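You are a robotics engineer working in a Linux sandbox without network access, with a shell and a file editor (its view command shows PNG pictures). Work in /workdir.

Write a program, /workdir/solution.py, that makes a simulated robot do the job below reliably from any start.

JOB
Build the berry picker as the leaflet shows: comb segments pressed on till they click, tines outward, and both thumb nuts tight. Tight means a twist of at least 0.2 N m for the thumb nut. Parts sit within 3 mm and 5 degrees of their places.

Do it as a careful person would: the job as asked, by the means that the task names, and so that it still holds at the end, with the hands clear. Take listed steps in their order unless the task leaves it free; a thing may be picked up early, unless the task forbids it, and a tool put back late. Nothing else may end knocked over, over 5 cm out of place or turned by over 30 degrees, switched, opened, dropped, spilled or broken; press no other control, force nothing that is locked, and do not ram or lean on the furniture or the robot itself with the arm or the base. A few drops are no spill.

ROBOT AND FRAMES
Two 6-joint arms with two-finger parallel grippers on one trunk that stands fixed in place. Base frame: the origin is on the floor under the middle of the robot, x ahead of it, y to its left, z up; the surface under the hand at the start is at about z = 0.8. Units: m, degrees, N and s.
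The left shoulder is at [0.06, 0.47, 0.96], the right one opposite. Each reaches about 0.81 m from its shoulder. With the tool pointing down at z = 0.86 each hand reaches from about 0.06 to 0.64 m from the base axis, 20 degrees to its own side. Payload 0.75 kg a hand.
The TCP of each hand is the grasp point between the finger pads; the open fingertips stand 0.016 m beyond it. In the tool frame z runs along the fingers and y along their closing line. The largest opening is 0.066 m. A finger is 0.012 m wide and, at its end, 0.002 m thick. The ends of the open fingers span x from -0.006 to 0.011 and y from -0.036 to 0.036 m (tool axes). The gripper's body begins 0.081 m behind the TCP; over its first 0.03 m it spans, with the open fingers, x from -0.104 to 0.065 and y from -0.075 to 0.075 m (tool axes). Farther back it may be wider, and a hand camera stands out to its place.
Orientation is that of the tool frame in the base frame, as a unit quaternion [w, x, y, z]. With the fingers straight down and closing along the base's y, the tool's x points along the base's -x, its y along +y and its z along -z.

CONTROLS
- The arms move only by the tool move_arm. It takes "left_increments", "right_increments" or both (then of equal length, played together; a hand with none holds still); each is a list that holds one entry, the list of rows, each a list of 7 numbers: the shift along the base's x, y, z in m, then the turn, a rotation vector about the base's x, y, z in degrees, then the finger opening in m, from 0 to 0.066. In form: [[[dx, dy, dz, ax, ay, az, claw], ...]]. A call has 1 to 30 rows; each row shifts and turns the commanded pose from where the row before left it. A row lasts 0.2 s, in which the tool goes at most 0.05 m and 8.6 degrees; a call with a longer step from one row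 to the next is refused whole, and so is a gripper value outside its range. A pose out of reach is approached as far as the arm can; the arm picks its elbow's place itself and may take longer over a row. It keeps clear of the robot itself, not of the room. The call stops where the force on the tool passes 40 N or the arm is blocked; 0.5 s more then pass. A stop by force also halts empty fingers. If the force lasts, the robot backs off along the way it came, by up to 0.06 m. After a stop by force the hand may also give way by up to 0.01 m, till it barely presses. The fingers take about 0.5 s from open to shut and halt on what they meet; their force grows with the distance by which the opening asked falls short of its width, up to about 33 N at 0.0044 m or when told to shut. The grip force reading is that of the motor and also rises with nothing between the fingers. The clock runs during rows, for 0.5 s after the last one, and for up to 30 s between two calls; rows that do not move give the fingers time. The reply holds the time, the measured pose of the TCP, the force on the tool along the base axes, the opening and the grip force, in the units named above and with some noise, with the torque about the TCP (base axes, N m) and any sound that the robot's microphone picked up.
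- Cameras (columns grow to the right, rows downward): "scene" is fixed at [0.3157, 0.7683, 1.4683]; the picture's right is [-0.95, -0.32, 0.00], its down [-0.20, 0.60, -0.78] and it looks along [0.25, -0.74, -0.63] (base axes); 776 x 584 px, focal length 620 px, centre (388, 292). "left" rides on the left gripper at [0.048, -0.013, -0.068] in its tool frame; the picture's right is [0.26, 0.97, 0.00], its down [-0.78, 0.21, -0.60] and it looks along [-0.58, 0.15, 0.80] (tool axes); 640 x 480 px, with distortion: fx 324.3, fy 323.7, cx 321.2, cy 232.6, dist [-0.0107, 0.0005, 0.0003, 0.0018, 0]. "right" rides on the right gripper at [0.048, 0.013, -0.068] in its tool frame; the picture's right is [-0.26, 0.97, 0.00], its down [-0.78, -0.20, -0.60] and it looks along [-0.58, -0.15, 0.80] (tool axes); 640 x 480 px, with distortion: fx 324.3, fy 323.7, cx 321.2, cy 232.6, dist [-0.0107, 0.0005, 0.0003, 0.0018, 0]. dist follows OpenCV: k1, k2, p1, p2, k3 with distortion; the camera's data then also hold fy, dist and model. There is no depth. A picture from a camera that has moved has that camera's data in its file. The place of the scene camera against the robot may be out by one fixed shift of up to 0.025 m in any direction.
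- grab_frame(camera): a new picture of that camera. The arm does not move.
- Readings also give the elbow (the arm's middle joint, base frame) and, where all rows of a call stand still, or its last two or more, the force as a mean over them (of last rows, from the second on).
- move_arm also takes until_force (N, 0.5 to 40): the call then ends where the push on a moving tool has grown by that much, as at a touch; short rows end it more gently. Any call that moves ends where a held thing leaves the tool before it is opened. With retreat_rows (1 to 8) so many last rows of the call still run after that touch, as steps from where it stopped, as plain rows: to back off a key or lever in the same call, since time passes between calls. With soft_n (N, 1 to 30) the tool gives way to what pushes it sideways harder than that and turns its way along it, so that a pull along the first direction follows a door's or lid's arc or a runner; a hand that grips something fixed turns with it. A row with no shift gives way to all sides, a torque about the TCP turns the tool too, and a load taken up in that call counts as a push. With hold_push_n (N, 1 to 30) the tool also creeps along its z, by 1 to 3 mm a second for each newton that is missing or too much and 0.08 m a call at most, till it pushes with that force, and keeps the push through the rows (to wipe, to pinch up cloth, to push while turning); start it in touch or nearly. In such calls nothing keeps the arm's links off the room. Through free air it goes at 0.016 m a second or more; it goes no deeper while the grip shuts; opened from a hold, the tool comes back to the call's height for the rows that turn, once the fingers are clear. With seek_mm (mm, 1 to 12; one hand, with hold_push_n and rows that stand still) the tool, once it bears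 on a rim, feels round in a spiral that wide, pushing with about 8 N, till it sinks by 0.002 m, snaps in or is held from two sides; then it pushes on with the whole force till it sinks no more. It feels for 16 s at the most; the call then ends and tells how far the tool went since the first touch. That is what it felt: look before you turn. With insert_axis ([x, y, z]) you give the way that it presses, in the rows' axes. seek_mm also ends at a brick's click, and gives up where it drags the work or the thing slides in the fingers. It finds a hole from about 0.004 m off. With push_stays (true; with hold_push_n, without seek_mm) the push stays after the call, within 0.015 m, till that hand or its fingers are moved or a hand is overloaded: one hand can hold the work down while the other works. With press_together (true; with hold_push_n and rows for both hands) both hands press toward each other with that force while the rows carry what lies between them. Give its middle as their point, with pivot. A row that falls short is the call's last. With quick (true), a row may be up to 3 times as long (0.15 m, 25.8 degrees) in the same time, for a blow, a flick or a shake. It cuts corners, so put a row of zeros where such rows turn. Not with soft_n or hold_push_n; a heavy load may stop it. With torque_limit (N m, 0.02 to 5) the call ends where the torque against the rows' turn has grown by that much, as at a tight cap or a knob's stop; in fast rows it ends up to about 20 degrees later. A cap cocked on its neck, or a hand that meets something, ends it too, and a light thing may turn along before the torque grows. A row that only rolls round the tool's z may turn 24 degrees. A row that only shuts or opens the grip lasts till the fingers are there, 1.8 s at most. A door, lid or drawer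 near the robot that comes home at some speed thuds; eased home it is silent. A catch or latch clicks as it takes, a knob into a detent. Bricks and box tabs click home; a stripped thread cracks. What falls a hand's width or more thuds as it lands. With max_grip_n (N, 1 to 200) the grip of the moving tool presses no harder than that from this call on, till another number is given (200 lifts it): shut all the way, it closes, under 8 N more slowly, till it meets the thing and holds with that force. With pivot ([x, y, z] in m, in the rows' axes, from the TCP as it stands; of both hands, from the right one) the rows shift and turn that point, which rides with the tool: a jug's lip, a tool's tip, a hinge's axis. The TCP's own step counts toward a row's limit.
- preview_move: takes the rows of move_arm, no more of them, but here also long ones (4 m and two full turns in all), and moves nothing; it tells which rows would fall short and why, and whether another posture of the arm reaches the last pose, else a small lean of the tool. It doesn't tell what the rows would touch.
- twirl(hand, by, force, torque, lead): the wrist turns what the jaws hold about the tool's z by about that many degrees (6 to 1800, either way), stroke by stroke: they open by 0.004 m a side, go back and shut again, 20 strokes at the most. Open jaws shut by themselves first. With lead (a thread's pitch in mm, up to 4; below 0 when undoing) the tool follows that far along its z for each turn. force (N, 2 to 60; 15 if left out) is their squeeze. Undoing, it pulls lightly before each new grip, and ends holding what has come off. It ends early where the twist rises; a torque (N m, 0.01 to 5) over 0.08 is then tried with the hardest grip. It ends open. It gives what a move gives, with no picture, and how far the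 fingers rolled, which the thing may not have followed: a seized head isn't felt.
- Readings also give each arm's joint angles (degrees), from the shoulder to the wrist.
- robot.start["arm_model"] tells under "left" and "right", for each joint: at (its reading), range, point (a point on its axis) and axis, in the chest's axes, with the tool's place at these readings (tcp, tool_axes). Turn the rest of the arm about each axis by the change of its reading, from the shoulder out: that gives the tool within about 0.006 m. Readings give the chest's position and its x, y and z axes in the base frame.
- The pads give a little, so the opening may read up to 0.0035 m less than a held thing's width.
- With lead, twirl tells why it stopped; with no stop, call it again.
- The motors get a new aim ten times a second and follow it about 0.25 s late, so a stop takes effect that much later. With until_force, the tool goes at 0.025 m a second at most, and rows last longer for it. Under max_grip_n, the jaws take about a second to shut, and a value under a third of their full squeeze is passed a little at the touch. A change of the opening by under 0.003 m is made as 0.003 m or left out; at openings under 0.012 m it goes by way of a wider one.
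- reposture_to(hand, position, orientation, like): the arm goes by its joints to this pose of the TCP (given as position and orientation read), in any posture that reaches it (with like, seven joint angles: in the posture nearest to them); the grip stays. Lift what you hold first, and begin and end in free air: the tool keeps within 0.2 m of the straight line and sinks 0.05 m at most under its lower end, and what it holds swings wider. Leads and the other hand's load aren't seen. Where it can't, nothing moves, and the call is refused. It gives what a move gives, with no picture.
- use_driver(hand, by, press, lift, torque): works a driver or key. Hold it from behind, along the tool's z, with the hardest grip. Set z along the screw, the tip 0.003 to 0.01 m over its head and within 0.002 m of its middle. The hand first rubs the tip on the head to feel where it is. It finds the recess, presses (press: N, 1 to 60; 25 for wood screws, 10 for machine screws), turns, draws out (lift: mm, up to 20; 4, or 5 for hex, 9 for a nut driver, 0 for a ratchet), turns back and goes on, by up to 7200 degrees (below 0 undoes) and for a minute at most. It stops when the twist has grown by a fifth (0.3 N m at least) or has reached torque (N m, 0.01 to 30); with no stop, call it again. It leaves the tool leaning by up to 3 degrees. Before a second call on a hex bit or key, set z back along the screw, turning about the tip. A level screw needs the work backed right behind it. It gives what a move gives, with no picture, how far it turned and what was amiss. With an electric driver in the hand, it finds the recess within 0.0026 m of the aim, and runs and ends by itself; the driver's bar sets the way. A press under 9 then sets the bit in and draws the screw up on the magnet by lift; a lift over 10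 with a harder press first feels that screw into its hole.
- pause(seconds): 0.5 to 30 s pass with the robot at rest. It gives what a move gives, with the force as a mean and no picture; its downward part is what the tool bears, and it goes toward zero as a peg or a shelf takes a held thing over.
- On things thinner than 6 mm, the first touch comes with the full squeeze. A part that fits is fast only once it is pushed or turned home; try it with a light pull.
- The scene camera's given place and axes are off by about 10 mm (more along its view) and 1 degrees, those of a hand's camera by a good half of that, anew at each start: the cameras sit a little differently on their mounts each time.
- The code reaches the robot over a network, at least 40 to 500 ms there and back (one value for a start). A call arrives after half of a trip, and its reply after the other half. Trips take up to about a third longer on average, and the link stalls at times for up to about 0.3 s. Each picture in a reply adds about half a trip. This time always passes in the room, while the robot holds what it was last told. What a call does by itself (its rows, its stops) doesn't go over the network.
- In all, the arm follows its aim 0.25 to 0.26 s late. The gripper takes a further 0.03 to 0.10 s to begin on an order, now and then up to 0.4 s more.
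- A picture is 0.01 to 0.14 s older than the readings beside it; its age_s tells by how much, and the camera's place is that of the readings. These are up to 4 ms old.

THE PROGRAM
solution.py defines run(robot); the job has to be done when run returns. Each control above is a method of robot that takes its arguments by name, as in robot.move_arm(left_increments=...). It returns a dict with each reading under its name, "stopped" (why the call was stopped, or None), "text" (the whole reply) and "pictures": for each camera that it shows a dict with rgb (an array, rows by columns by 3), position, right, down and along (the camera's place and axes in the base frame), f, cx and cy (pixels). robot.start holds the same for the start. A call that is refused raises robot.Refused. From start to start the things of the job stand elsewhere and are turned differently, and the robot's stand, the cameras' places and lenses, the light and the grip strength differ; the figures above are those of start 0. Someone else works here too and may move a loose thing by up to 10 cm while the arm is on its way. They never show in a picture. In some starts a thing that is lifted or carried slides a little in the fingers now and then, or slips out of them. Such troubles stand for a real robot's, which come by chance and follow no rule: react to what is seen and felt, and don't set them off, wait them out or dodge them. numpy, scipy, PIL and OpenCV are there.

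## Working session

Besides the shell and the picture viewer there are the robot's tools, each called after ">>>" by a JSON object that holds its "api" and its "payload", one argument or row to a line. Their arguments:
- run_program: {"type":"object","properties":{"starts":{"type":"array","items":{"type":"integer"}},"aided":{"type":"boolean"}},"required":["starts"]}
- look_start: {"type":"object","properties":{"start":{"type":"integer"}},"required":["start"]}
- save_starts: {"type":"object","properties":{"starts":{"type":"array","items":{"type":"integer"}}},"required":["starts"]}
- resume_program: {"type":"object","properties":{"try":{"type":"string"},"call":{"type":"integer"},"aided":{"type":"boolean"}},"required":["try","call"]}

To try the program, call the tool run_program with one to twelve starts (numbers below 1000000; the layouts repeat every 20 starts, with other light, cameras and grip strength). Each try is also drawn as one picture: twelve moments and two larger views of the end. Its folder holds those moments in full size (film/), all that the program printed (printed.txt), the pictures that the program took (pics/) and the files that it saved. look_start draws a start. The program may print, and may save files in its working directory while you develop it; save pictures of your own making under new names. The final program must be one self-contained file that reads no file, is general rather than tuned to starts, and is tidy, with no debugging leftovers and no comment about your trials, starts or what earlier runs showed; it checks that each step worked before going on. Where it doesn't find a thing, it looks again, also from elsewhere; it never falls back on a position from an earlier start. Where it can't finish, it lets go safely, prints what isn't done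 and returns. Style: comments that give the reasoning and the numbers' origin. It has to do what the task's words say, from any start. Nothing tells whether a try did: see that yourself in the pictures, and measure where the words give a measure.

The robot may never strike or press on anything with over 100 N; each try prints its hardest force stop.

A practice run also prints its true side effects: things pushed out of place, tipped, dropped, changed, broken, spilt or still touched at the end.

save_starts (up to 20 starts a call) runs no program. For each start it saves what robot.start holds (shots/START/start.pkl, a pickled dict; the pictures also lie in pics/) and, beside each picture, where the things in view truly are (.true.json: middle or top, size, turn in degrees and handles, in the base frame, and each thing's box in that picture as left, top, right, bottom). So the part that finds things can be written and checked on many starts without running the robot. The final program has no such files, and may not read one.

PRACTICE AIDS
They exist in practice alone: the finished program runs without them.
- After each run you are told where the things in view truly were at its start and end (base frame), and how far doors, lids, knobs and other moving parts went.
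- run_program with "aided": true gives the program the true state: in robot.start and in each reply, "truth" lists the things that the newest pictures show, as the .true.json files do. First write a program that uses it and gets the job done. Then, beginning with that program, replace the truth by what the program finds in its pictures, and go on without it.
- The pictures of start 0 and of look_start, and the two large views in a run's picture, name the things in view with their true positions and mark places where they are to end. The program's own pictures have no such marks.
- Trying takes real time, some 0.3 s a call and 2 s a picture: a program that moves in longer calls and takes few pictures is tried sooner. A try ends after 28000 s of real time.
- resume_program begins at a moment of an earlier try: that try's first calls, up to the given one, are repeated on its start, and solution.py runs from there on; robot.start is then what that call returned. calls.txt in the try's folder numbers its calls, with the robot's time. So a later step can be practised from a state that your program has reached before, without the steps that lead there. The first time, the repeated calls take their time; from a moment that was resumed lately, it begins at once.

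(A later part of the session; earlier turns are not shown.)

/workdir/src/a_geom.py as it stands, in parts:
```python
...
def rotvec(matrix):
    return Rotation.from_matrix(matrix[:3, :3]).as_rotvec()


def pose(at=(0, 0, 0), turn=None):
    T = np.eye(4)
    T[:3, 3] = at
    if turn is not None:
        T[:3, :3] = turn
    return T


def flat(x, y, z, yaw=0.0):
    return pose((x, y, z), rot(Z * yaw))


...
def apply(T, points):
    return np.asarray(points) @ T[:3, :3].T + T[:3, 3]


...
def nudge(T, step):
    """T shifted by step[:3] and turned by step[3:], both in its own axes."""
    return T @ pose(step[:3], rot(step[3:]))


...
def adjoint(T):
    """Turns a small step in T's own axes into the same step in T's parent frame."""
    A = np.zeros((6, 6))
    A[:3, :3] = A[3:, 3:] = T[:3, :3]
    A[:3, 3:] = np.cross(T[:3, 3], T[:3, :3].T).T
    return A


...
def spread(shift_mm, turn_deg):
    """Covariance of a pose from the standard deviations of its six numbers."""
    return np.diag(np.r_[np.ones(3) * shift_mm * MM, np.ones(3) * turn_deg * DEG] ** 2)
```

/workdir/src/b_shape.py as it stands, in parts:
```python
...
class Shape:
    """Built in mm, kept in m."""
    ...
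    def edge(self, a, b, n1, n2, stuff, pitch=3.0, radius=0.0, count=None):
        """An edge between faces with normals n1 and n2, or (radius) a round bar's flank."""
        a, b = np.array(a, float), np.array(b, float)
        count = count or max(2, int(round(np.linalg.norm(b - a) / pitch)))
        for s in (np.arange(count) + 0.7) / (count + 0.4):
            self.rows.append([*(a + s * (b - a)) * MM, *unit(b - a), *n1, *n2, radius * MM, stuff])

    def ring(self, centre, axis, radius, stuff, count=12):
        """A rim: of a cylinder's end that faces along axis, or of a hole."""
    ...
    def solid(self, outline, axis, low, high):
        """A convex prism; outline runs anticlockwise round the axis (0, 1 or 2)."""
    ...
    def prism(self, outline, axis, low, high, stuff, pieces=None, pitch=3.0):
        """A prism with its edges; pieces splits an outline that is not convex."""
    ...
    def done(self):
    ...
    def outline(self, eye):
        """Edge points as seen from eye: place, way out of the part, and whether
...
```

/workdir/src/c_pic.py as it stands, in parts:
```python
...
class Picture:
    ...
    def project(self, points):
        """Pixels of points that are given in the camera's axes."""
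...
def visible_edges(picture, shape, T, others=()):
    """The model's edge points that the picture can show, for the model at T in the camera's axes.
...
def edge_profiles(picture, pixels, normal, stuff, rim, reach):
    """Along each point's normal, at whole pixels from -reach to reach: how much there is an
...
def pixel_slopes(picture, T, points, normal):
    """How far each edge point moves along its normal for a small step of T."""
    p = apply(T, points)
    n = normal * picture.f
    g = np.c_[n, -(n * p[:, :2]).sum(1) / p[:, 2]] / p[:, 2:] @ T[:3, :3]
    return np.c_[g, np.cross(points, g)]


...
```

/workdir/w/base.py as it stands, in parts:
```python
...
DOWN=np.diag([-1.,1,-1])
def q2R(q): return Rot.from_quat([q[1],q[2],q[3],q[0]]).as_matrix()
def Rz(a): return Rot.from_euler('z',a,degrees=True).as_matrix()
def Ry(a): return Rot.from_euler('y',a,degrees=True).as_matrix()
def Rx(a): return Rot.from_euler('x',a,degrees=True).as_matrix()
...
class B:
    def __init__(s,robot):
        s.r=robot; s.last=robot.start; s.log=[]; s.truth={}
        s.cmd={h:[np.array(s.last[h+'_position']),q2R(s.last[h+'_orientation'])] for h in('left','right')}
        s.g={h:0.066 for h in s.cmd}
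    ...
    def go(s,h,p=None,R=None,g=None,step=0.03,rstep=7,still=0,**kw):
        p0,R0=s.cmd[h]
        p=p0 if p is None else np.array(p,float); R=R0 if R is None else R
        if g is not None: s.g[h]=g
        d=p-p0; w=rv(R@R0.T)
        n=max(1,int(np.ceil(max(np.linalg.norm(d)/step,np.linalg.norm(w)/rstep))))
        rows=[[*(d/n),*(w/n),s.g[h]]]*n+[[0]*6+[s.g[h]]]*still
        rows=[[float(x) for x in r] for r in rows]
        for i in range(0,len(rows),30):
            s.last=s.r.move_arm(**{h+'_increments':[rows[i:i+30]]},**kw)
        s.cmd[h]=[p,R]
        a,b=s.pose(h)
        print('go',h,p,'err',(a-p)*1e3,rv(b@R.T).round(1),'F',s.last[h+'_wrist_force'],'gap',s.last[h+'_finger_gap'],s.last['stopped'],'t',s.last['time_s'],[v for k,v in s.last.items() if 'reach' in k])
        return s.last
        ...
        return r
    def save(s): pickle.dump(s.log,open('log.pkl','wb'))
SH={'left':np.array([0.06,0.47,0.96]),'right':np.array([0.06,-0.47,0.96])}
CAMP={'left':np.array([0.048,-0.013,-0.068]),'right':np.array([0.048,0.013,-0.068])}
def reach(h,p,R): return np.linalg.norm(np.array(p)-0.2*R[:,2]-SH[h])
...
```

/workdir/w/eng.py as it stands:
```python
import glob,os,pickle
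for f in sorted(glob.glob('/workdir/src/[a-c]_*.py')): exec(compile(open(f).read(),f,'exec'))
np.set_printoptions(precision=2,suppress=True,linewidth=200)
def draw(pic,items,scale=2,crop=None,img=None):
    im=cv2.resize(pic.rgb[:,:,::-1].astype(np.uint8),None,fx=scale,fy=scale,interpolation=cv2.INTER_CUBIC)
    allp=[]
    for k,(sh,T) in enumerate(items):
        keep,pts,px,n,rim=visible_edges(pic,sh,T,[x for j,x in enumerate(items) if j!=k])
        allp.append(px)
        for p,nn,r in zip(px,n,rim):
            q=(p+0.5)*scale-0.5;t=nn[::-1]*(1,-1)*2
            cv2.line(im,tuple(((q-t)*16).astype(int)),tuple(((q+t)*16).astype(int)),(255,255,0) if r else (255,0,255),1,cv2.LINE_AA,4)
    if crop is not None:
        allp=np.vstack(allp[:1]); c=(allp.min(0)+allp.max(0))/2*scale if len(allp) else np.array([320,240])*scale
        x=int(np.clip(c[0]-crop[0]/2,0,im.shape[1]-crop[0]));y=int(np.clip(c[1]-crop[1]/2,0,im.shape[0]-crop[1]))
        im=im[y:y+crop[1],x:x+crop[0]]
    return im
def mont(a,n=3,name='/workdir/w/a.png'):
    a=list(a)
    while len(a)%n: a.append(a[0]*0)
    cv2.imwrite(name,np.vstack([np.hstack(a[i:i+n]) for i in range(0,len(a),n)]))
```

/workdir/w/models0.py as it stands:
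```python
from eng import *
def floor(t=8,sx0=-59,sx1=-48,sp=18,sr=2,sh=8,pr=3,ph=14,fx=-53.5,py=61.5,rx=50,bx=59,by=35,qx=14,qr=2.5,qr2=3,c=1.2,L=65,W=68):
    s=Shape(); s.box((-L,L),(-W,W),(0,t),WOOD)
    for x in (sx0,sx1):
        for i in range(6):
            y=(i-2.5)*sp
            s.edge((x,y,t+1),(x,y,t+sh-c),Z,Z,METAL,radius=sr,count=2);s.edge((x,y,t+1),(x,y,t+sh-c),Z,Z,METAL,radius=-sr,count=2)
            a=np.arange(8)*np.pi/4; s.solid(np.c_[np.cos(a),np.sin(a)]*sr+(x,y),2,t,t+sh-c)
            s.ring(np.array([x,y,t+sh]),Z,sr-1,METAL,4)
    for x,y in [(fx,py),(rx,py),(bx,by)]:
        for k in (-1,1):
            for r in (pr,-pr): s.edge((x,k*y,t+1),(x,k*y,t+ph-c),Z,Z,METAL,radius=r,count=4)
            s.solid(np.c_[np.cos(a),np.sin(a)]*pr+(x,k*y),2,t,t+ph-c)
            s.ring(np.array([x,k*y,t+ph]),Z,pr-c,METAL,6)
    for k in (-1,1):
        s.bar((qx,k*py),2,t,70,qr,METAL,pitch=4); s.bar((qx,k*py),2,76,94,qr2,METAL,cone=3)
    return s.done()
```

View /workdir/w/a.png

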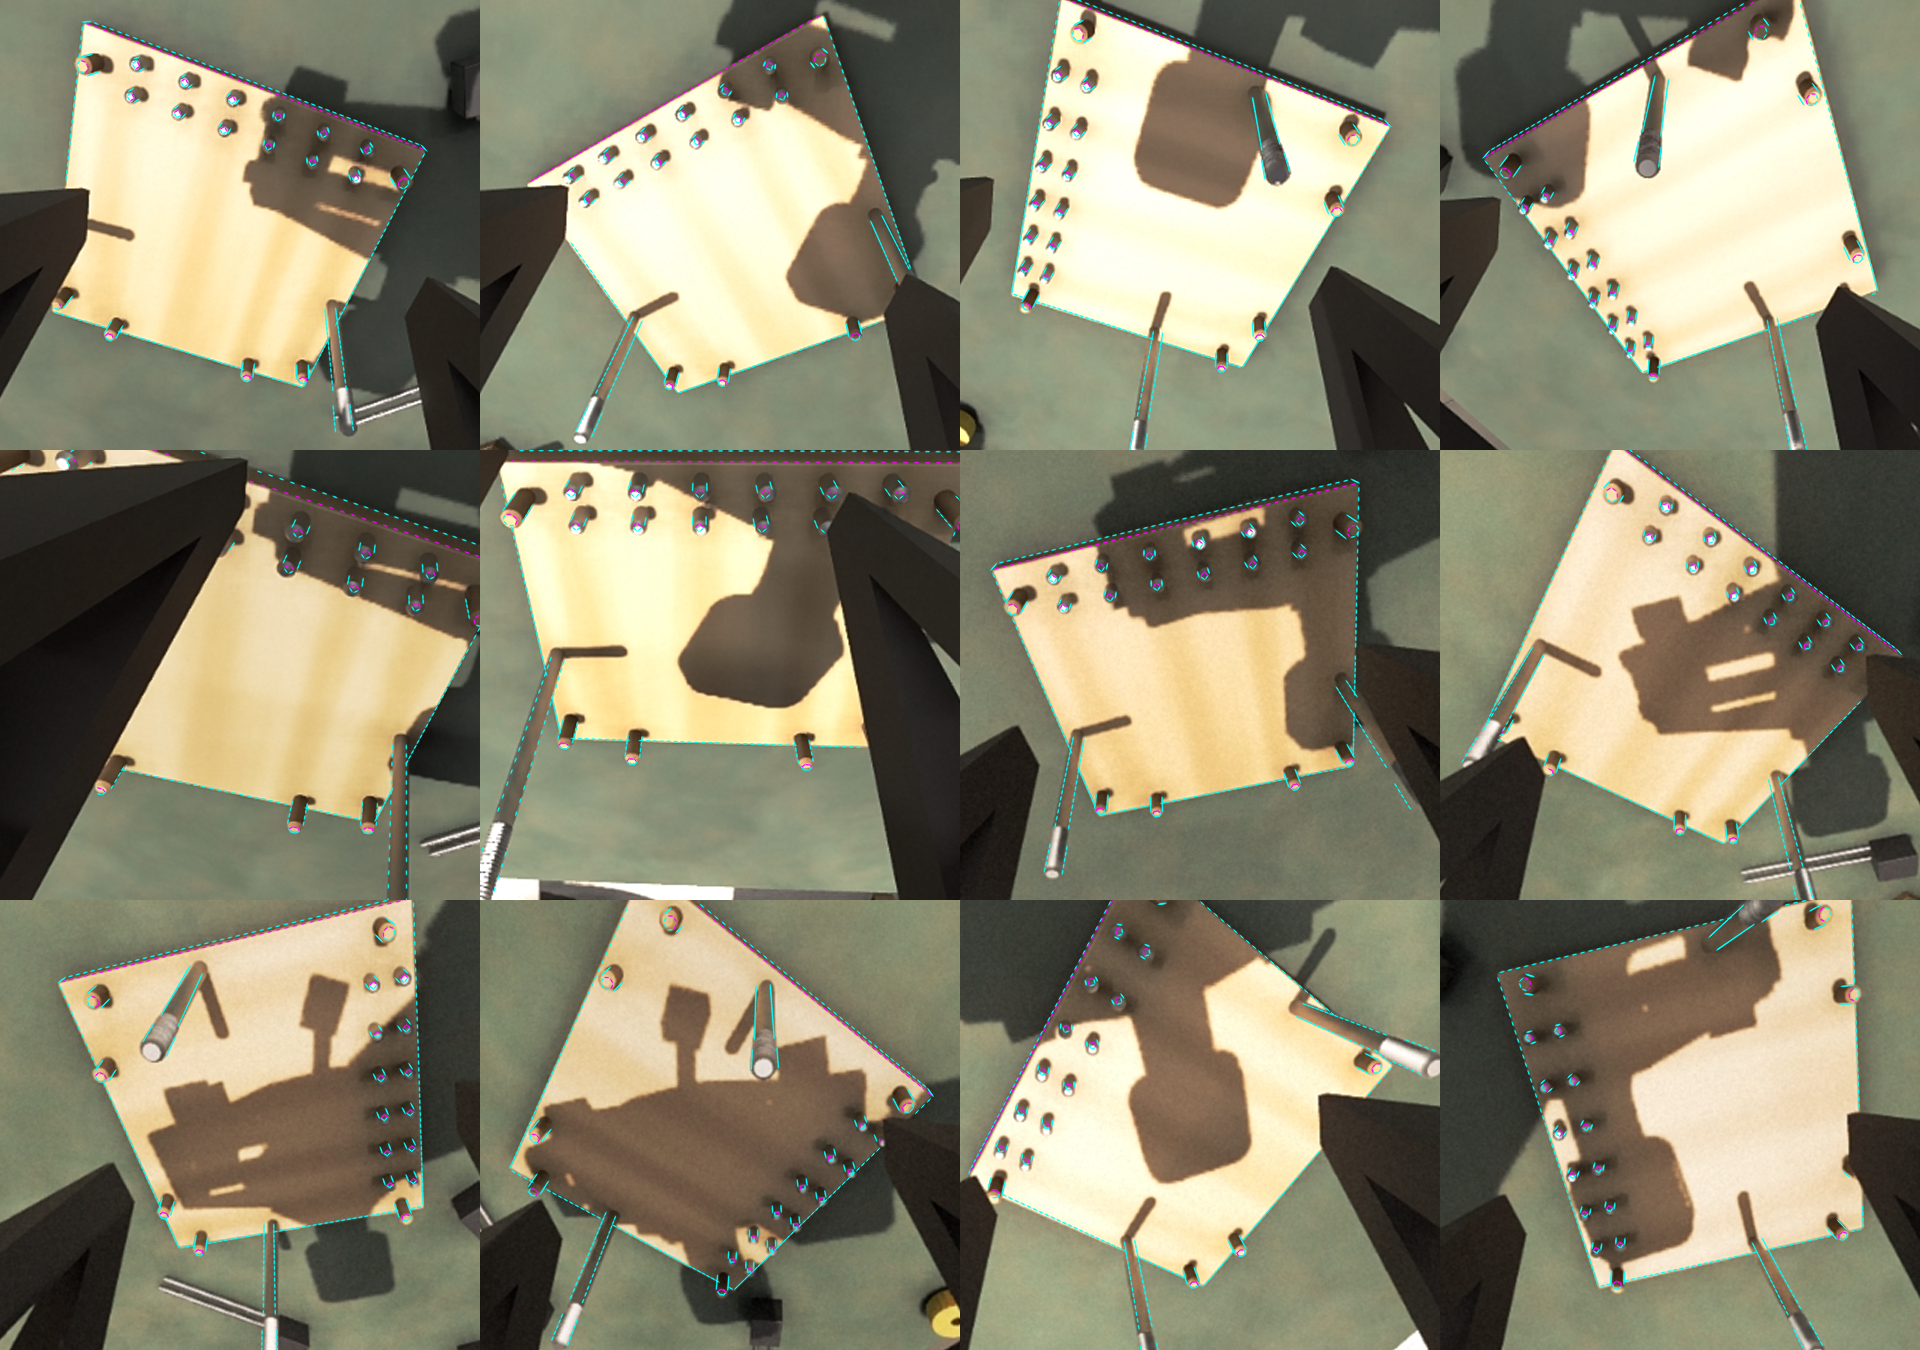

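```bash
cd /workdir/w; cat > ba.py <<'E'
from eng import *
import inspect
def defaults(fn): return {k:v.default for k,v in inspect.signature(fn).parameters.items()}
def bundle(fn,free,views,widths=(3,2.5,2,1.5,1.2,1,1,0.8,0.8),P=None,sig=3.0):
    """views: list of [pic,T,others]"""
    P=dict(defaults(fn),**(P or {}))
    for w in widths:
        s=fn(**P); ds=[]
        for k in free:
            for e in (1e-3,-1e-3):
                d=fn(**dict(P,**{k:P[k]+e}))
                if len(d.points)==len(s.points): break
            ds.append((d,e))
        H=np.eye(len(free))/sig**2; g=np.zeros(len(free)); back=[]; sc=[]
        for v in views:
            pic,T,oth=v[:3]
            keep,pts,px,n,rim=visible_edges(pic,s,T,oth)
            if len(keep)<10: back.append(None); continue
            worth,where=edge_profiles(pic,px,n,s.stuff[keep],rim,int(2.5*w)+1)
            J=pixel_slopes(pic,T,pts,n); eye=inv(T)[:3,3]
            K=np.array([((pic.project(apply(T,d.outline(eye)[0][keep]))-px)*n).sum(1)/e for d,e in ds]).T
            sh=worth*np.exp(-.5*(where/w)**2); sc.append(sh.max(1).mean()); sh/=sh.sum(1,keepdims=True)+.15
            W=sh.sum(1); r=(sh*where).sum(1)
            A=np.linalg.inv((J.T*W)@J+np.linalg.inv(spread(2,1))); Bm=(J.T*W)@K
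            H+=(K.T*W)@K-Bm.T@A@Bm; g+=K.T@r-Bm.T@A@(J.T@r); back.append((A,Bm,J.T@r))
        dp=np.linalg.solve(H,g)*1.4
        for k,x in zip(free,dp): P[k]+=x
        for v,b in zip(views,back):
            if b is not None: v[1]=nudge(v[1],b[0]@(b[2]*1.4-b[1]@dp))
    sd=np.sqrt(np.diag(np.linalg.inv(H)))
    print(' '.join('%s=%.2f(%.2f)'%(k,P[k],x) for k,x in zip(free,sd)),'score',np.mean(sc).round(3))
    return P
E
cat > t2.py <<'E'
from models0 import *
from ba import *
L=pickle.load(open('../runs/004_start7/log.pkl','rb'));M=pickle.load(open('mask7.pkl','rb'));R=pickle.load(open('floor7.pkl','rb'))
V=[]
for i,T in R.items():
    p=Picture(L[i]['pic']);p.free=M[L[i]['cam']];V.append([p,T,()])
free='t sx0 sx1 sp sr sh pr ph fx py rx bx by qx qr qr2 c L'.split()
P=bundle(floor,free,V);P=bundle(floor,free,V,P=P,widths=(1.5,1.2,1,1,1,.8,.8,.8,.8))
F=floor(**P);W=flat(.425,.005,.815)
for i,v in zip(R,V):
    cam=W@inv(v[1]);p=v[0];l=L[i];h=l['cam']
    from base import q2R
    tcp=pose(l['read'][h+'_position'],q2R(l['read'][h+'_orientation']))
    true=cam@inv(p.told)@tcp
    print(i,h,(true[:3,3]-tcp[:3,3])*1e3,rotvec(cam@inv(p.told))/DEG,l['read'][h+'_joint angles'],(inv(tcp)@p.told)[:3,3]*1e3)
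pickle.dump({i:v[1] for i,v in zip(R,V)},open('floor7.pkl','wb'))
mont([draw(v[0],[(F,v[1])],3,(900,800)) for v in (V[7],V[10])],2)
E
python3 t2.py
```

```text
t=9.47(0.16) sx0=-59.67(0.06) sx1=-48.63(0.06) sp=18.04(0.02) sr=2.36(0.02) sh=10.31(0.12) pr=2.98(0.03) ph=13.17(0.12) fx=-54.21(0.07) py=61.68(0.04) rx=50.25(0.09) bx=58.97(0.09) by=35.09(0.06) qx=11.50(0.08) qr=2.74(0.02) qr2=2.74(0.04) c=0.35(0.05) L=65.11(0.04) score 0.606
t=9.50(0.15) sx0=-59.67(0.06) sx1=-48.64(0.06) sp=18.05(0.02) sr=2.35(0.02) sh=10.24(0.12) pr=2.99(0.03) ph=12.96(0.12) fx=-54.18(0.07) py=61.70(0.04) rx=50.16(0.09) bx=58.95(0.09) by=35.09(0.06) qx=11.50(0.08) qr=2.74(0.02) qr2=2.74(0.04) c=0.20(0.05) L=65.12(0.04) score 0.61
0 left [0.1357 5.0722 5.2051] [-2.3892  2.411   3.2545] [55.4, 42.4, 0.0, 45.5, -0.2, 89.2, 55.5] [ 47.293  -12.4966 -67.7972]
1 left [-0.03    2.6526  5.1721] [-2.2463  2.6527  3.1911] [52.9, 43.6, 0.0, 43.1, 0.8, 93.7, 7.9] [ 46.9995 -12.4705 -67.7003]
2 left [-0.2817  2.0389  5.4833] [-2.2707  3.1404  3.0902] [49.3, 44.4, 0.0, 41.5, 1.2, 94.5, -40.4] [ 47.1937 -12.5718 -67.7643]
3 left [-1.7416  2.5336  5.549 ] [-2.0402  3.2908  2.952 ] [47.6, 46.9, 0.0, 37.0, 0.7, 94.7, -86.9] [ 47.1472 -12.5015 -67.6147]
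4 left [0.3611 4.8236 5.2913] [-1.3969  2.5919  3.2199] [55.8, 44.8, 0.0, 42.0, -0.9, 87.4, 101.0] [ 47.4358 -12.3851 -67.5134]
5 left [-0.6603  6.3802  4.9372] [-1.6672  2.9432  3.2479] [54.4, 44.7, 0.0, 42.1, -1.3, 83.9, 144.1] [ 47.3699 -12.5619 -67.5979]
6 left [0.5723 2.6655 5.2737] [-1.7629  2.3958  4.3369] [56.3, 39.2, 0.0, 67.2, 0.0, 74.4, 56.8] [ 46.8374 -12.5226 -67.5785]
7 left [0.7225 2.7446 5.3725] [-1.8251  2.6046  3.7668] [59.0, 48.6, 0.0, 48.2, 0.1, 83.3, 39.7] [ 47.0218 -12.4755 -67.7   ]
19 right [-2.7006  4.4443  0.1104] [ 1.2666 -1.1989  3.5224] [56.1, 43.1, 0.0, 44.6, -0.3, 88.8, 55.9] [ 47.4681  12.5218 -67.9344]
20 right [-1.9737  4.0973 -0.1606] [ 1.4562 -1.3305  3.4583] [53.6, 43.1, 0.0, 44.6, 0.8, 91.8, 8.9] [ 47.7394  12.4594 -67.7145]
21 right [-1.3614  4.9345  0.1125] [ 1.1737 -1.405   3.4421] [50.1, 45.1, 0.0, 40.6, 1.2, 94.7, -39.5] [ 47.6927  12.2715 -68.1273]
22 right [-2.0803  4.8362  0.5524] [ 1.1751 -2.0417  3.4462] [48.3, 45.5, 0.0, 40.0, 0.9, 90.8, -86.6] [ 47.6777  12.2525 -67.8352]
23 right [-2.1622  4.2688  0.9663] [ 1.4218 -0.9773  3.5125] [56.4, 43.9, 0.0, 44.3, -1.0, 84.2, 101.3] [ 47.7825  12.6086 -68.1382]
24 right [-2.3574  4.992   1.1795] [ 1.1928 -1.3579  3.5665] [55.0, 45.2, 0.0, 41.3, -1.4, 83.1, 144.8] [ 47.7993  12.4361 -67.9028]
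```

View /workdir/w/a.png

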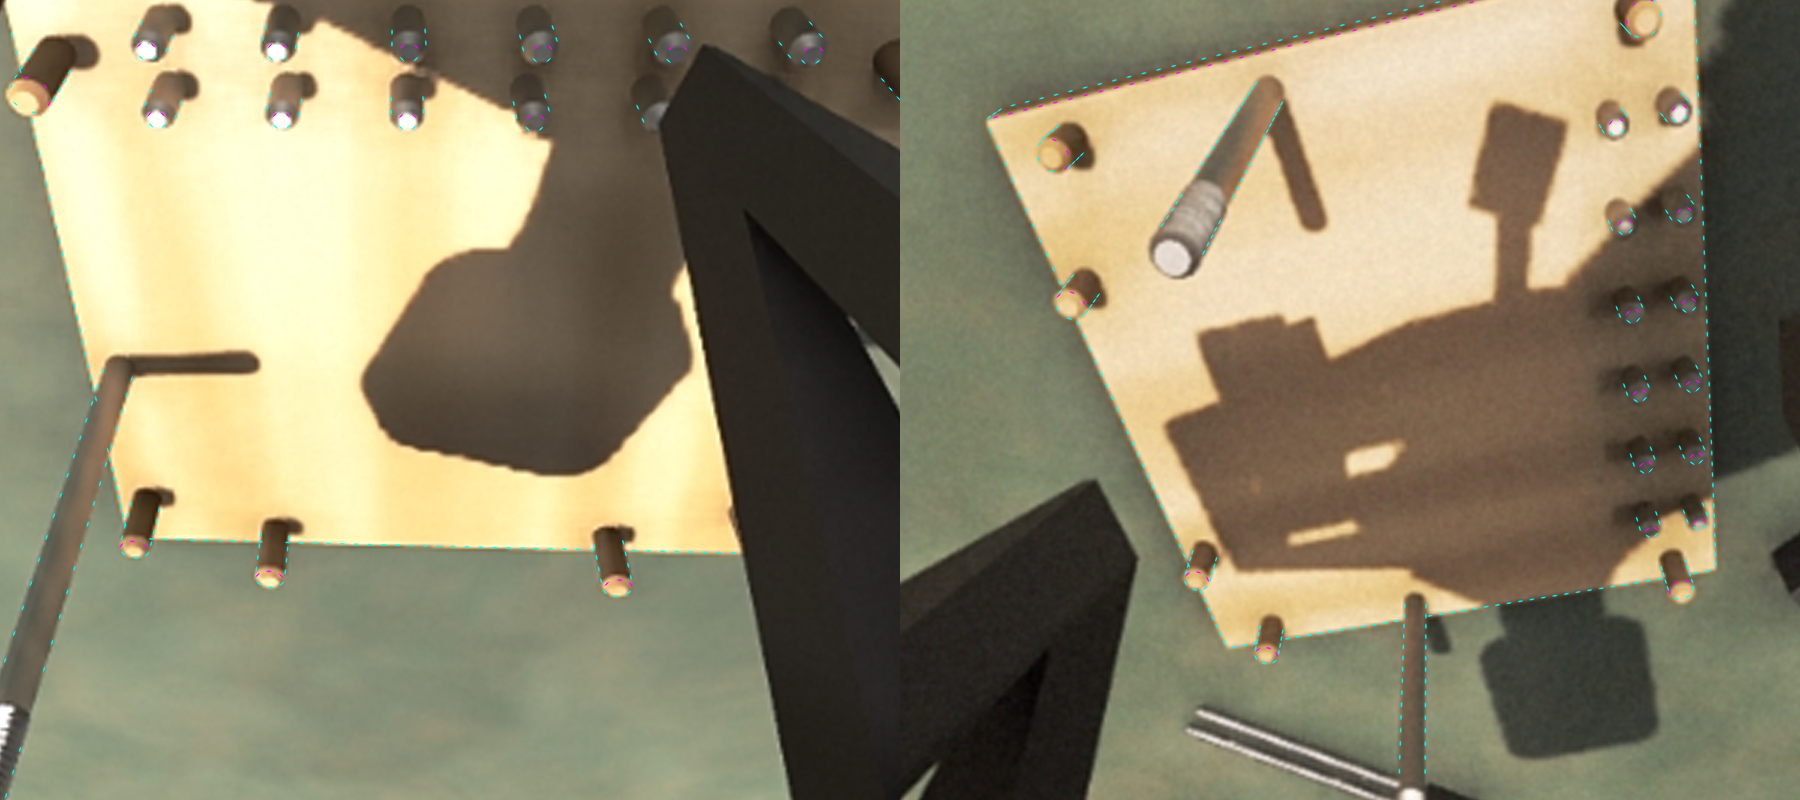

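```bash
cd /workdir/w; cat >> models0.py <<'E'
def side(x0=-65,x1=65,h=62,w=6.5,ux=-42,uz=28,nz=40,sx=-42,n0=-34,n1=-24,nd=52,h1=11.5,h2=50,hr=3.5):
    s=Shape()
    # outline in (z,x), anticlockwise about y
    o=[(0,ux),(uz,ux),(uz,x0),(nz,x0),(h,sx),(h,n0),(nd,n0),(nd,n1),(h,n1),(h,x1),(0,x1)]
    pcs=[[(0,ux),(nd,ux),(nd,x1),(0,x1)],[(uz,x0),(nz,x0),(h,sx),(h,n0),(uz,n0)],[(uz,n1),(h,n1),(h,x1),(uz,x1)]]
    s.prism(o,1,-w,w,RED,pcs)
    for x in (h1,h2): s.ring(np.array([x,0,h]),Z,hr,HOLE)
    return s.done()
def back(l=54,w=6,h=62,hy=35,hr=3.5):
    s=Shape(); s.box((-w,w),(-l,l),(0,h),RED)
    for y in (-hy,hy): s.ring(np.array([0,y,h]),Z,hr,HOLE)
    return s.done()
def gate(l=67,r=4,z=48,fl=51,ft=1.5,fz=0):
    s=Shape(); s.box((-ft,ft),(-fl,fl),(fz,z),YELLOW); s.bar((z,0),1,-l,l,r,YELLOW)
    for k in (-1,1): s.ring(np.array([0,k*l,z]),Y*k,r,YELLOW)
    return s.done()
def bar(l=68,w=10,h=28,u=18,f=55,hy=61.5,hr=3.5):
    s=Shape(); o=[(-l,0),(-f,0),(-f,u),(f,u),(f,0),(l,0),(l,h),(-l,h)]
    s.prism(o,0,-w,w,METAL,[[(-l,0),(-f,0),(-f,h),(-l,h)],[(f,0),(l,0),(l,h),(f,h)],[(-l,u),(l,u),(l,h),(-l,h)]])
    for y in (-hy,hy): s.ring(np.array([0,y,h]),Z,hr,HOLE)
    return s.done()
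def comb(a=11,w=8.5,h=18,ty=4.5,tz=5,tr=1.5,tl=88):
    s=Shape(); s.box((-a,a),(-w,w),(0,h),BLACK,pitch=2)
    for k in (-1,1):
        for r in (tr,-tr): s.edge((-tl+3,k*ty,tz),(-a,k*ty,tz),X,X,METAL,radius=r,count=16)
        an=np.arange(8)*np.pi/4; s.solid(np.c_[np.cos(an),np.sin(an)]*tr+(k*ty,tz),0,-tl,-a)
    return s.done()
def nut(r=13,h=16,hr=3):
    s=Shape(); s.bar((0,0),2,0,h,r,YELLOW,pitch=2.5); s.ring(np.array([0,0,h]),Z,r,YELLOW,32); s.ring(np.array([0,0,0]),-Z,r,YELLOW,32); s.ring(np.array([0,0,h]),Z,hr,HOLE)
    return s.done()
def handle(l=53.5,w=68,t=6,hx=0,hy=61.5,hr=3.5,a0=-45,a1=-36,b0=36,b1=45,pw=8,ph=51,gz=41,g0=8,g1=10):
    s=Shape(); s.box((-l,l),(-w,w),(0,t),WOOD,pitch=4)
    s.box((a0,a1),(-pw,pw),(t,ph),WOOD); s.box((b0,b1),(-pw,pw),(t,ph),WOOD)
    for y in (-hy,hy): s.ring(np.array([hx,y,t]),Z,hr,HOLE)
    for x in np.linspace(-1,1,19)[1:-1]:
        for k in(-1,1):
            xx=(a1+b0)/2+x*(b0-a1)/2
            s.edge((xx-1,0,gz),(xx+1,0,gz),X,X,RED,radius=k*(g1+(g0-g1)*x*x),count=1)
    an=np.arange(8)*np.pi/4; s.solid(np.c_[np.cos(an),np.sin(an)]*g0+(0,gz),0,a1,b0)
    return s.done()
def rack(l=45,w=47,h=18):
    s=Shape(); s.box((-l,l),(-w,w),(0,h),WOOD); return s.done()
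E
cat > t3.py <<'E'
from models0 import *
from ba import *
from base import q2R
L=pickle.load(open('../runs/004_start7/log.pkl','rb'));M=pickle.load(open('mask7.pkl','rb'))
ERR={'left':([0,4,5.3],[-2.1,2.7,3.2]),'right':([-2,4.5,.3],[1.3,-1.3,3.5])}
def cam(i):
    l=L[i];h=l['cam'];p=Picture(l['pic']);p.free=M[h];t=np.array(l['read'][h+'_position']);R=rot(np.array(ERR[h][1])*DEG)
    return p,pose(t+np.array(ERR[h][0])*MM+R@(p.told[:3,3]-t),R@p.told[:3,:3])
def views(fn,W,idx,others=(),P={}):
    V=[]
    for i in idx:
        p,c=cam(i);g=inv(c)@W;A=adjoint(inv(g));C=A@spread(3,.8)@A.T+spread(1,1)
        oth=[(s,inv(c)@U) for s,U in others]
        f=fit(p,fn(**P),g,C,oth)
        V.append([p,f.T,[(s,f.T@inv(W)@U) for s,U in others]]);print('%d:%.2f'%(i,f.score),end=' ')
    return V
if __name__=='__main__':
    out=[]
    RK=(rack(45,52),flat(.515,.255,.815))
    S1,S2=flat(.505,.225,.821),flat(.505,.285,.821)
    V=views(side,S1,range(8,14),[RK,(side(),S2)])+views(side,S2,range(8,14),[RK,(side(),S1)])
    free='ux uz nz sx n0 n1 nd h1 h2 hr w'.split()
    P=bundle(side,free,V,widths=(7,6,5,4,3,3,2,2,1.5,1,1,1));out+=[draw(v[0],[(side(**P),v[1])]+v[2],2,(640,420)) for v in (V[3],V[10],V[2])]
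    RK=(rack(47,45),flat(.53,-.245,.815));B,G=flat(.555,-.245,.821),flat(.505,-.245,.821)
    V=views(back,B,range(25,31),[RK,(gate(),G)]);P=bundle(back,'w hy hr'.split(),V)
    V=views(gate,G,range(25,31),[RK,(back(),B)]);P=bundle(gate,'r fl ft'.split(),V,widths=(6,5,4,3,2,2,1,1));out+=[draw(v[0],[(gate(**P),v[1])]+v[2],2,(640,420)) for v in (V[2],)]
    V=views(handle,flat(.336,-.295,.815,178*DEG),range(31,37));P=bundle(handle,'t hx hy hr a0 a1 b0 b1 pw ph gz g0 g1'.split(),V,widths=(9,8,7,6,5,4,3,3,2,2,1.5,1,1));out+=[draw(v[0],[(handle(**P),v[1])],2,(640,420)) for v in (V[1],V[3])]
    mont(out,3)
E
python3 t3.py
```

```text
8:0.75 9:0.67 10:0.72 11:0.76 12:0.76 13:0.74 8:0.82 9:0.70 10:0.71 11:0.68 12:0.63 13:0.63 ux=-42.00(0.11) uz=28.28(0.29) nz=41.56(0.25) sx=-41.77(0.14) n0=-35.01(0.14) n1=-24.64(0.14) nd=52.78(0.21) h1=11.66(0.13) h2=50.07(0.11) hr=3.34(0.03) w=6.53(0.02) score 0.769
25:0.66 26:0.76 27:0.87 28:0.77 29:0.75 30:0.69 w=5.92(0.03) hy=35.00(0.07) hr=3.50(0.05) score 0.756
25:0.61 26:0.80 27:0.60 28:0.61 29:0.77 30:0.57 r=3.82(0.03) fl=51.68(0.14) ft=2.06(0.14) score 0.703
31:0.31 32:0.29 33:0.34 34:0.49 35:0.36 36:0.31 t=4.21(0.47) hx=0.05(0.09) hy=61.44(0.08) hr=3.43(0.05) a0=-50.16(0.14) a1=-40.97(0.12) b0=41.75(0.10) b1=50.81(0.09) pw=8.51(0.05) ph=46.14(0.48) gz=36.66(0.49) g0=9.08(0.11) g1=11.09(0.06) score 0.558
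```

View /workdir/w/a.png

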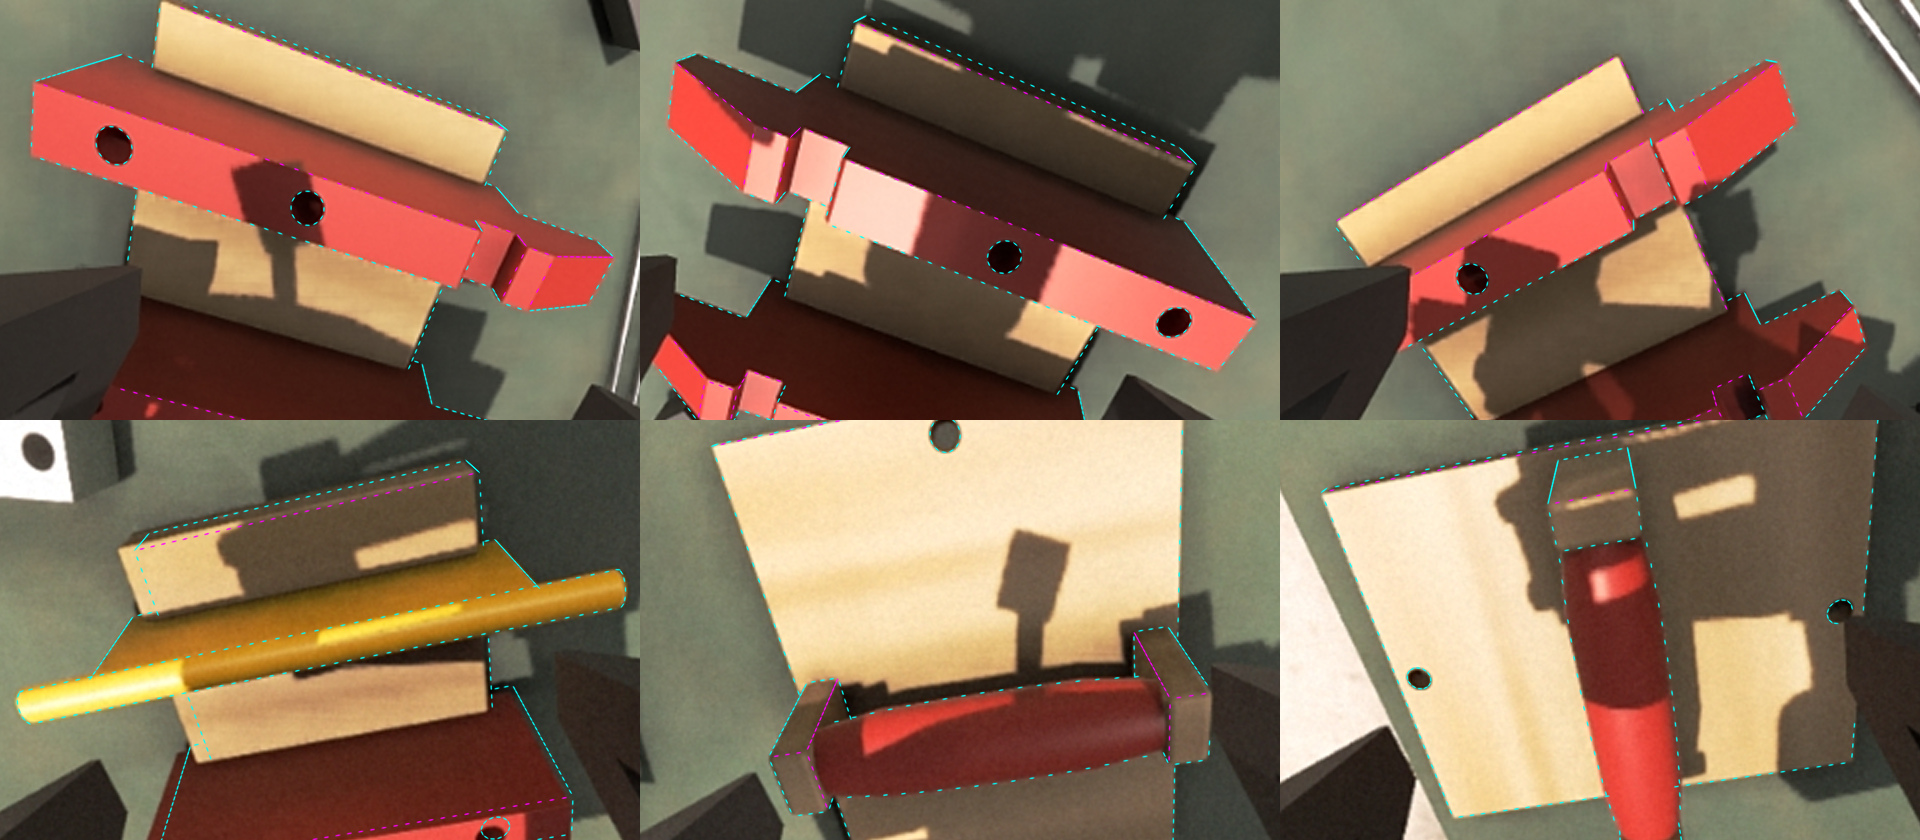

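```bash
cd /workdir/w; cat > t4.py <<'E'
from t3 import *
out=[]
def cw(x,y,a): return flat(x,y,.815,(a+90)*DEG)@pose((.0385,0,0))
V=views(comb,cw(.393,.252,21),range(14,19))+views(comb,cw(.31,.114,-146),[0,6,14])
P=bundle(comb,'a w ty tz tr'.split(),V,widths=(5,4,3,3,2,2,1.5,1,1,1));out+=[draw(v[0],[(comb(**P),v[1])],2.5,(640,420)) for v in (V[0],V[2],V[4])]
V=views(nut,flat(.337,-.187,.815),[34,37,38,39]);P=bundle(nut,'h hr'.split(),V);out+=[draw(v[0],[(nut(**P),v[1])],5,(640,420)) for v in (V[2],)]
W=flat(.444,-.353,.822,-14*DEG)@pose(turn=rot(X*7*DEG))@pose((0,0,-.014))
V=views(bar,W,[41,42,43,44,32,31,27]);P=bundle(bar,'w u f hy hr'.split(),V,widths=(7,6,5,4,3,3,2,2,1.5,1,1,1));out+=[draw(v[0],[(bar(**P),v[1])],2,(640,420)) for v in (V[1],V[3])]
mont(out,3)
E
python3 t4.py
```

```text
14:0.52 15:0.59 16:0.60 17:0.57 18:0.67 0:0.64 6:0.42 14:0.54 a=10.86(0.06) w=8.61(0.05) ty=4.40(0.03) tz=2.75(0.21) tr=0.06(0.02) score 0.648
34:0.70 37:0.39 38:0.50 39:0.72 h=12.03(0.29) hr=3.13(0.08) score 0.678
41:0.80 42:0.69 43:0.66 44:0.69 32:0.83 31:0.80 27:0.60 w=9.67(0.03) u=18.85(0.17) f=55.21(0.13) hy=61.74(0.09) hr=3.53(0.05) score 0.718
```

View /workdir/w/a.png

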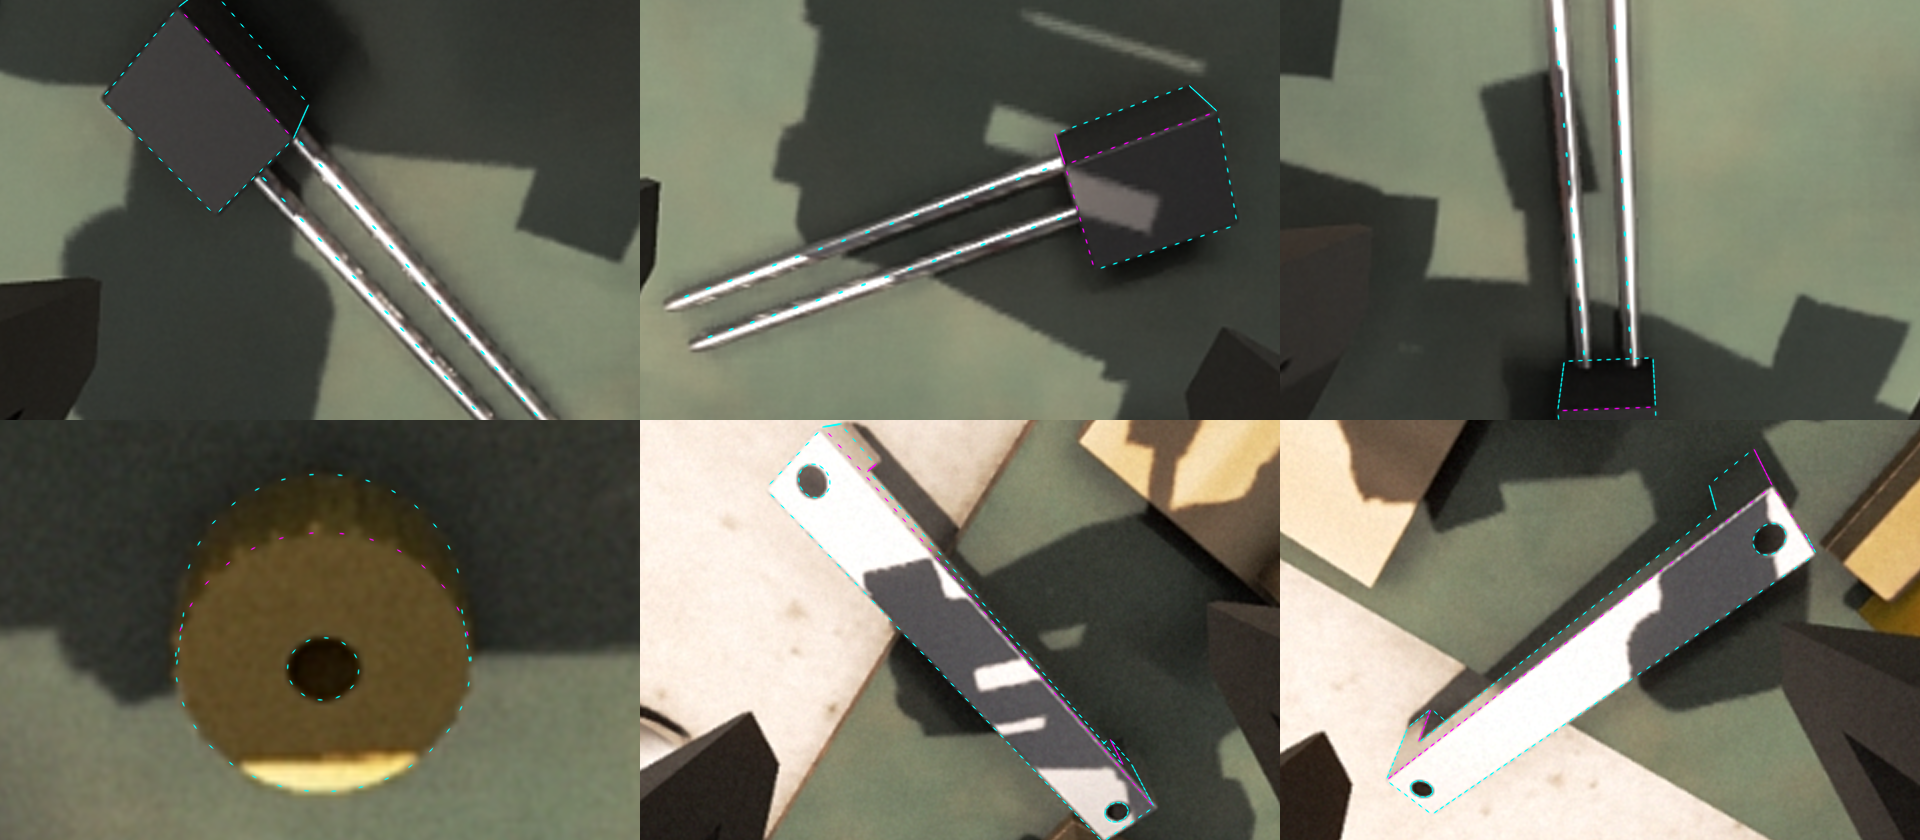

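```bash
cd /workdir/w; cat > kin.py <<'E'
from eng import *
SH={'left':np.array([0.06,0.47,0.96]),'right':np.array([0.06,-0.47,0.96])}
SG={'left':-1,'right':1}
UP=np.hypot(.3,.06);OFF=np.arctan2(.06,.3);FORE=.3;HAND=.1998
def fk(h,q,frames=False):
    s=SG[h];R1=rot(Z*s*q[0]);R2=R1@rot(Y*q[1]);e=SH[h]+R2@[.06,0,.3];R3=R2@rot(Y*q[2]);w=e+R3@[0,0,FORE]
    R4=R3@rot(Z*s*q[3]);R5=R4@rot(Y*q[4]);R6=R5@rot(Z*s*q[5]);T=pose(w+R6[:,2]*HAND,R6)
    if not frames: return T
    ax=np.array([s*Z,R1[:,1],R1[:,1],s*R3[:,2],R4[:,1],s*R5[:,2]]);pt=np.array([SH[h],SH[h],e,w,w,w])
    return T,np.vstack([np.cross(ax,T[:3,3]-pt).T,ax.T]),e
def ik(h,T,near=None):
    s=SG[h];w=T[:3,3]-HAND*T[:3,2]-SH[h];az=np.arctan2(w[1],w[0]);r=np.hypot(w[0],w[1]);d=np.linalg.norm(w)
    b=np.arccos(np.clip((d*d-UP**2-FORE**2)/(2*UP*FORE),-1,1));q3=b+OFF
    q2=np.arctan2(r,w[2])-np.arctan2(FORE*np.sin(b),UP+FORE*np.cos(b))-OFF
    M=(rot(Z*az)@rot(Y*(q2+q3))).T@T[:3,:3]
    q5=np.arccos(np.clip(M[2,2],-1,1));q4=np.arctan2(M[1,2],M[0,2]);q6=np.arctan2(M[2,1],-M[2,0])
    return np.array([s*az,q2,q3,s*q4,q5,s*q6])
def q2R(q): return Rotation.from_quat([q[1],q[2],q[3],q[0]]).as_matrix()
def rd(r,h): return pose(r[h+'_position'],q2R(r[h+'_orientation']))
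if __name__=='__main__':
    L=pickle.load(open('../runs/004_start7/log.pkl','rb'))
    for l in L[::5]:
        h=l['cam']
        if h=='scene':continue
        q=np.array(l['read'][h+'_joint angles'])[[0,1,3,4,5,6]];T=rd(l['read'],h);qq=ik(h,T)
        print(h,qq/DEG-q,(fk(h,qq,True)[2]-l['read'][h+'_elbow'])*1e3)
E
python3 kin.py; cd ..; python3 - <<'E'
s=open('w/base.py').read()
s=s.replace("        s.cmd[h]=[p,R]\n","        s.cmd[h]=[p,R]\n        s.mv.append(dict(h=h,p=p,R=R,kw=kw,read={k:v for k,v in s.last.items() if k not in('pictures',)}))\n").replace("s.truth={}","s.mv=[]").replace("def save(s): pickle.dump(s.log,open('log.pkl','wb'))","def save(s): pickle.dump(s.log,open('log.pkl','wb')); pickle.dump(s.mv,open('mv.pkl','wb'))").replace("        print('go'","        if s.last['stopped'] or any('reach' in k for k in s.last) or kw: print('go'")
open('w/base.py','w').write(s)
E
cat w/base.py > solution.py; cat >> solution.py <<'E'
def run(robot):
    b=B(robot); t0=time.time()
    F=np.array([t['centre'] for t in robot.start['truth'] if t['name']=='picker floor'][0]); F[2]=0.824
    b.go('right',[0.22,-0.36,1.08])
    rng=np.random.default_rng(1)
    for h in ('left','right'):
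        s=1 if h=='left' else -1
        # wide range of postures that all see the floor
        n=0
        while n<22:
            yaw=-s*rng.uniform(-60,140); tx,ty=rng.uniform(-35,35,2)
            R=Rz(yaw)@Rx(tx)@Ry(ty)@DOWN
            d=R@np.array([-rng.uniform(.25,.7),s*rng.uniform(-.1,.4),1.]); d/=np.linalg.norm(d)
            p=F-d*rng.uniform(.2,.36)-R@CAMP[h]
            if reach(h,p,R)>0.59 or p[2]<0.97 or p[0]<0.22 or p[0]>F[0]+.12 or s*(p[1]-0.2*R[1,2])<-0.05 or s*(p[1]-F[1])>0.24 or (p-0.2*R[:,2])[0]<0.2: continue
            a=Rot.from_matrix(b.cmd[h][1]@DOWN).as_euler('zyx',degrees=True)[0]
            if abs(a-yaw)>130: continue
            b.go(h,p,R,rstep=8.4,step=0.04,still=3); b.pic(h,'floor'); n+=1
        # fingers at several openings
        b.go(h,[0.33,s*0.1,1.0],Rz(-s*40)@DOWN)
        for g in (0.05,0.035,0.026,0.018,0.012,0.0): b.go(h,g=g,still=6); b.pic(h,'fingers')
        b.go(h,g=0.066,still=2)
        # small steps
        for ax in range(3):
            for d in [2]*6+[-2]*12+[2]*6:
                b.go(h,b.cmd[h][0]+np.eye(3)[ax]*d*1e-3)
        for ax in range(3):
            for d in [.7]*4+[-.7]*8+[.7]*4:
                b.go(h,None,Rot.from_rotvec(np.eye(3)[ax]*d,degrees=True).as_matrix()@b.cmd[h][1])
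        for i in range(4): b.go(h,still=10)
        b.go(h,[0.22,s*0.33,1.10],DOWN)
        print(h,time.time()-t0,b.last['time_s'])
    b.save()
E
```

```text
left [-0.   -0.12  0.17 -0.01 -0.07  0.12] [-0.37  0.34  0.5 ]
left [ 0.03 -0.13  0.15  0.01 -0.04  0.04] [ 0.22 -0.03  0.7 ]
left [ 0.02 -0.13  0.14 -0.1   0.02  0.22] [-0.43 -0.28 -0.06]
left [ 0.04 -0.11  0.18  0.04  0.02  0.01] [-0.1  -0.25  0.13]
right [ 0.02 -0.08  0.09 -0.02  0.01  0.08] [0.22 0.1  0.4 ]
right [-0.   -0.08  0.09 -0.06 -0.02  0.21] [-0.44 -0.33  0.12]
right [ 0.04 -0.17  0.26  0.   -0.1  -0.03] [-0.52 -0.14  0.72]
right [-0.03 -0.12  0.06  0.    0.03 -0.06] [-0.03  0.16 -0.46]
```

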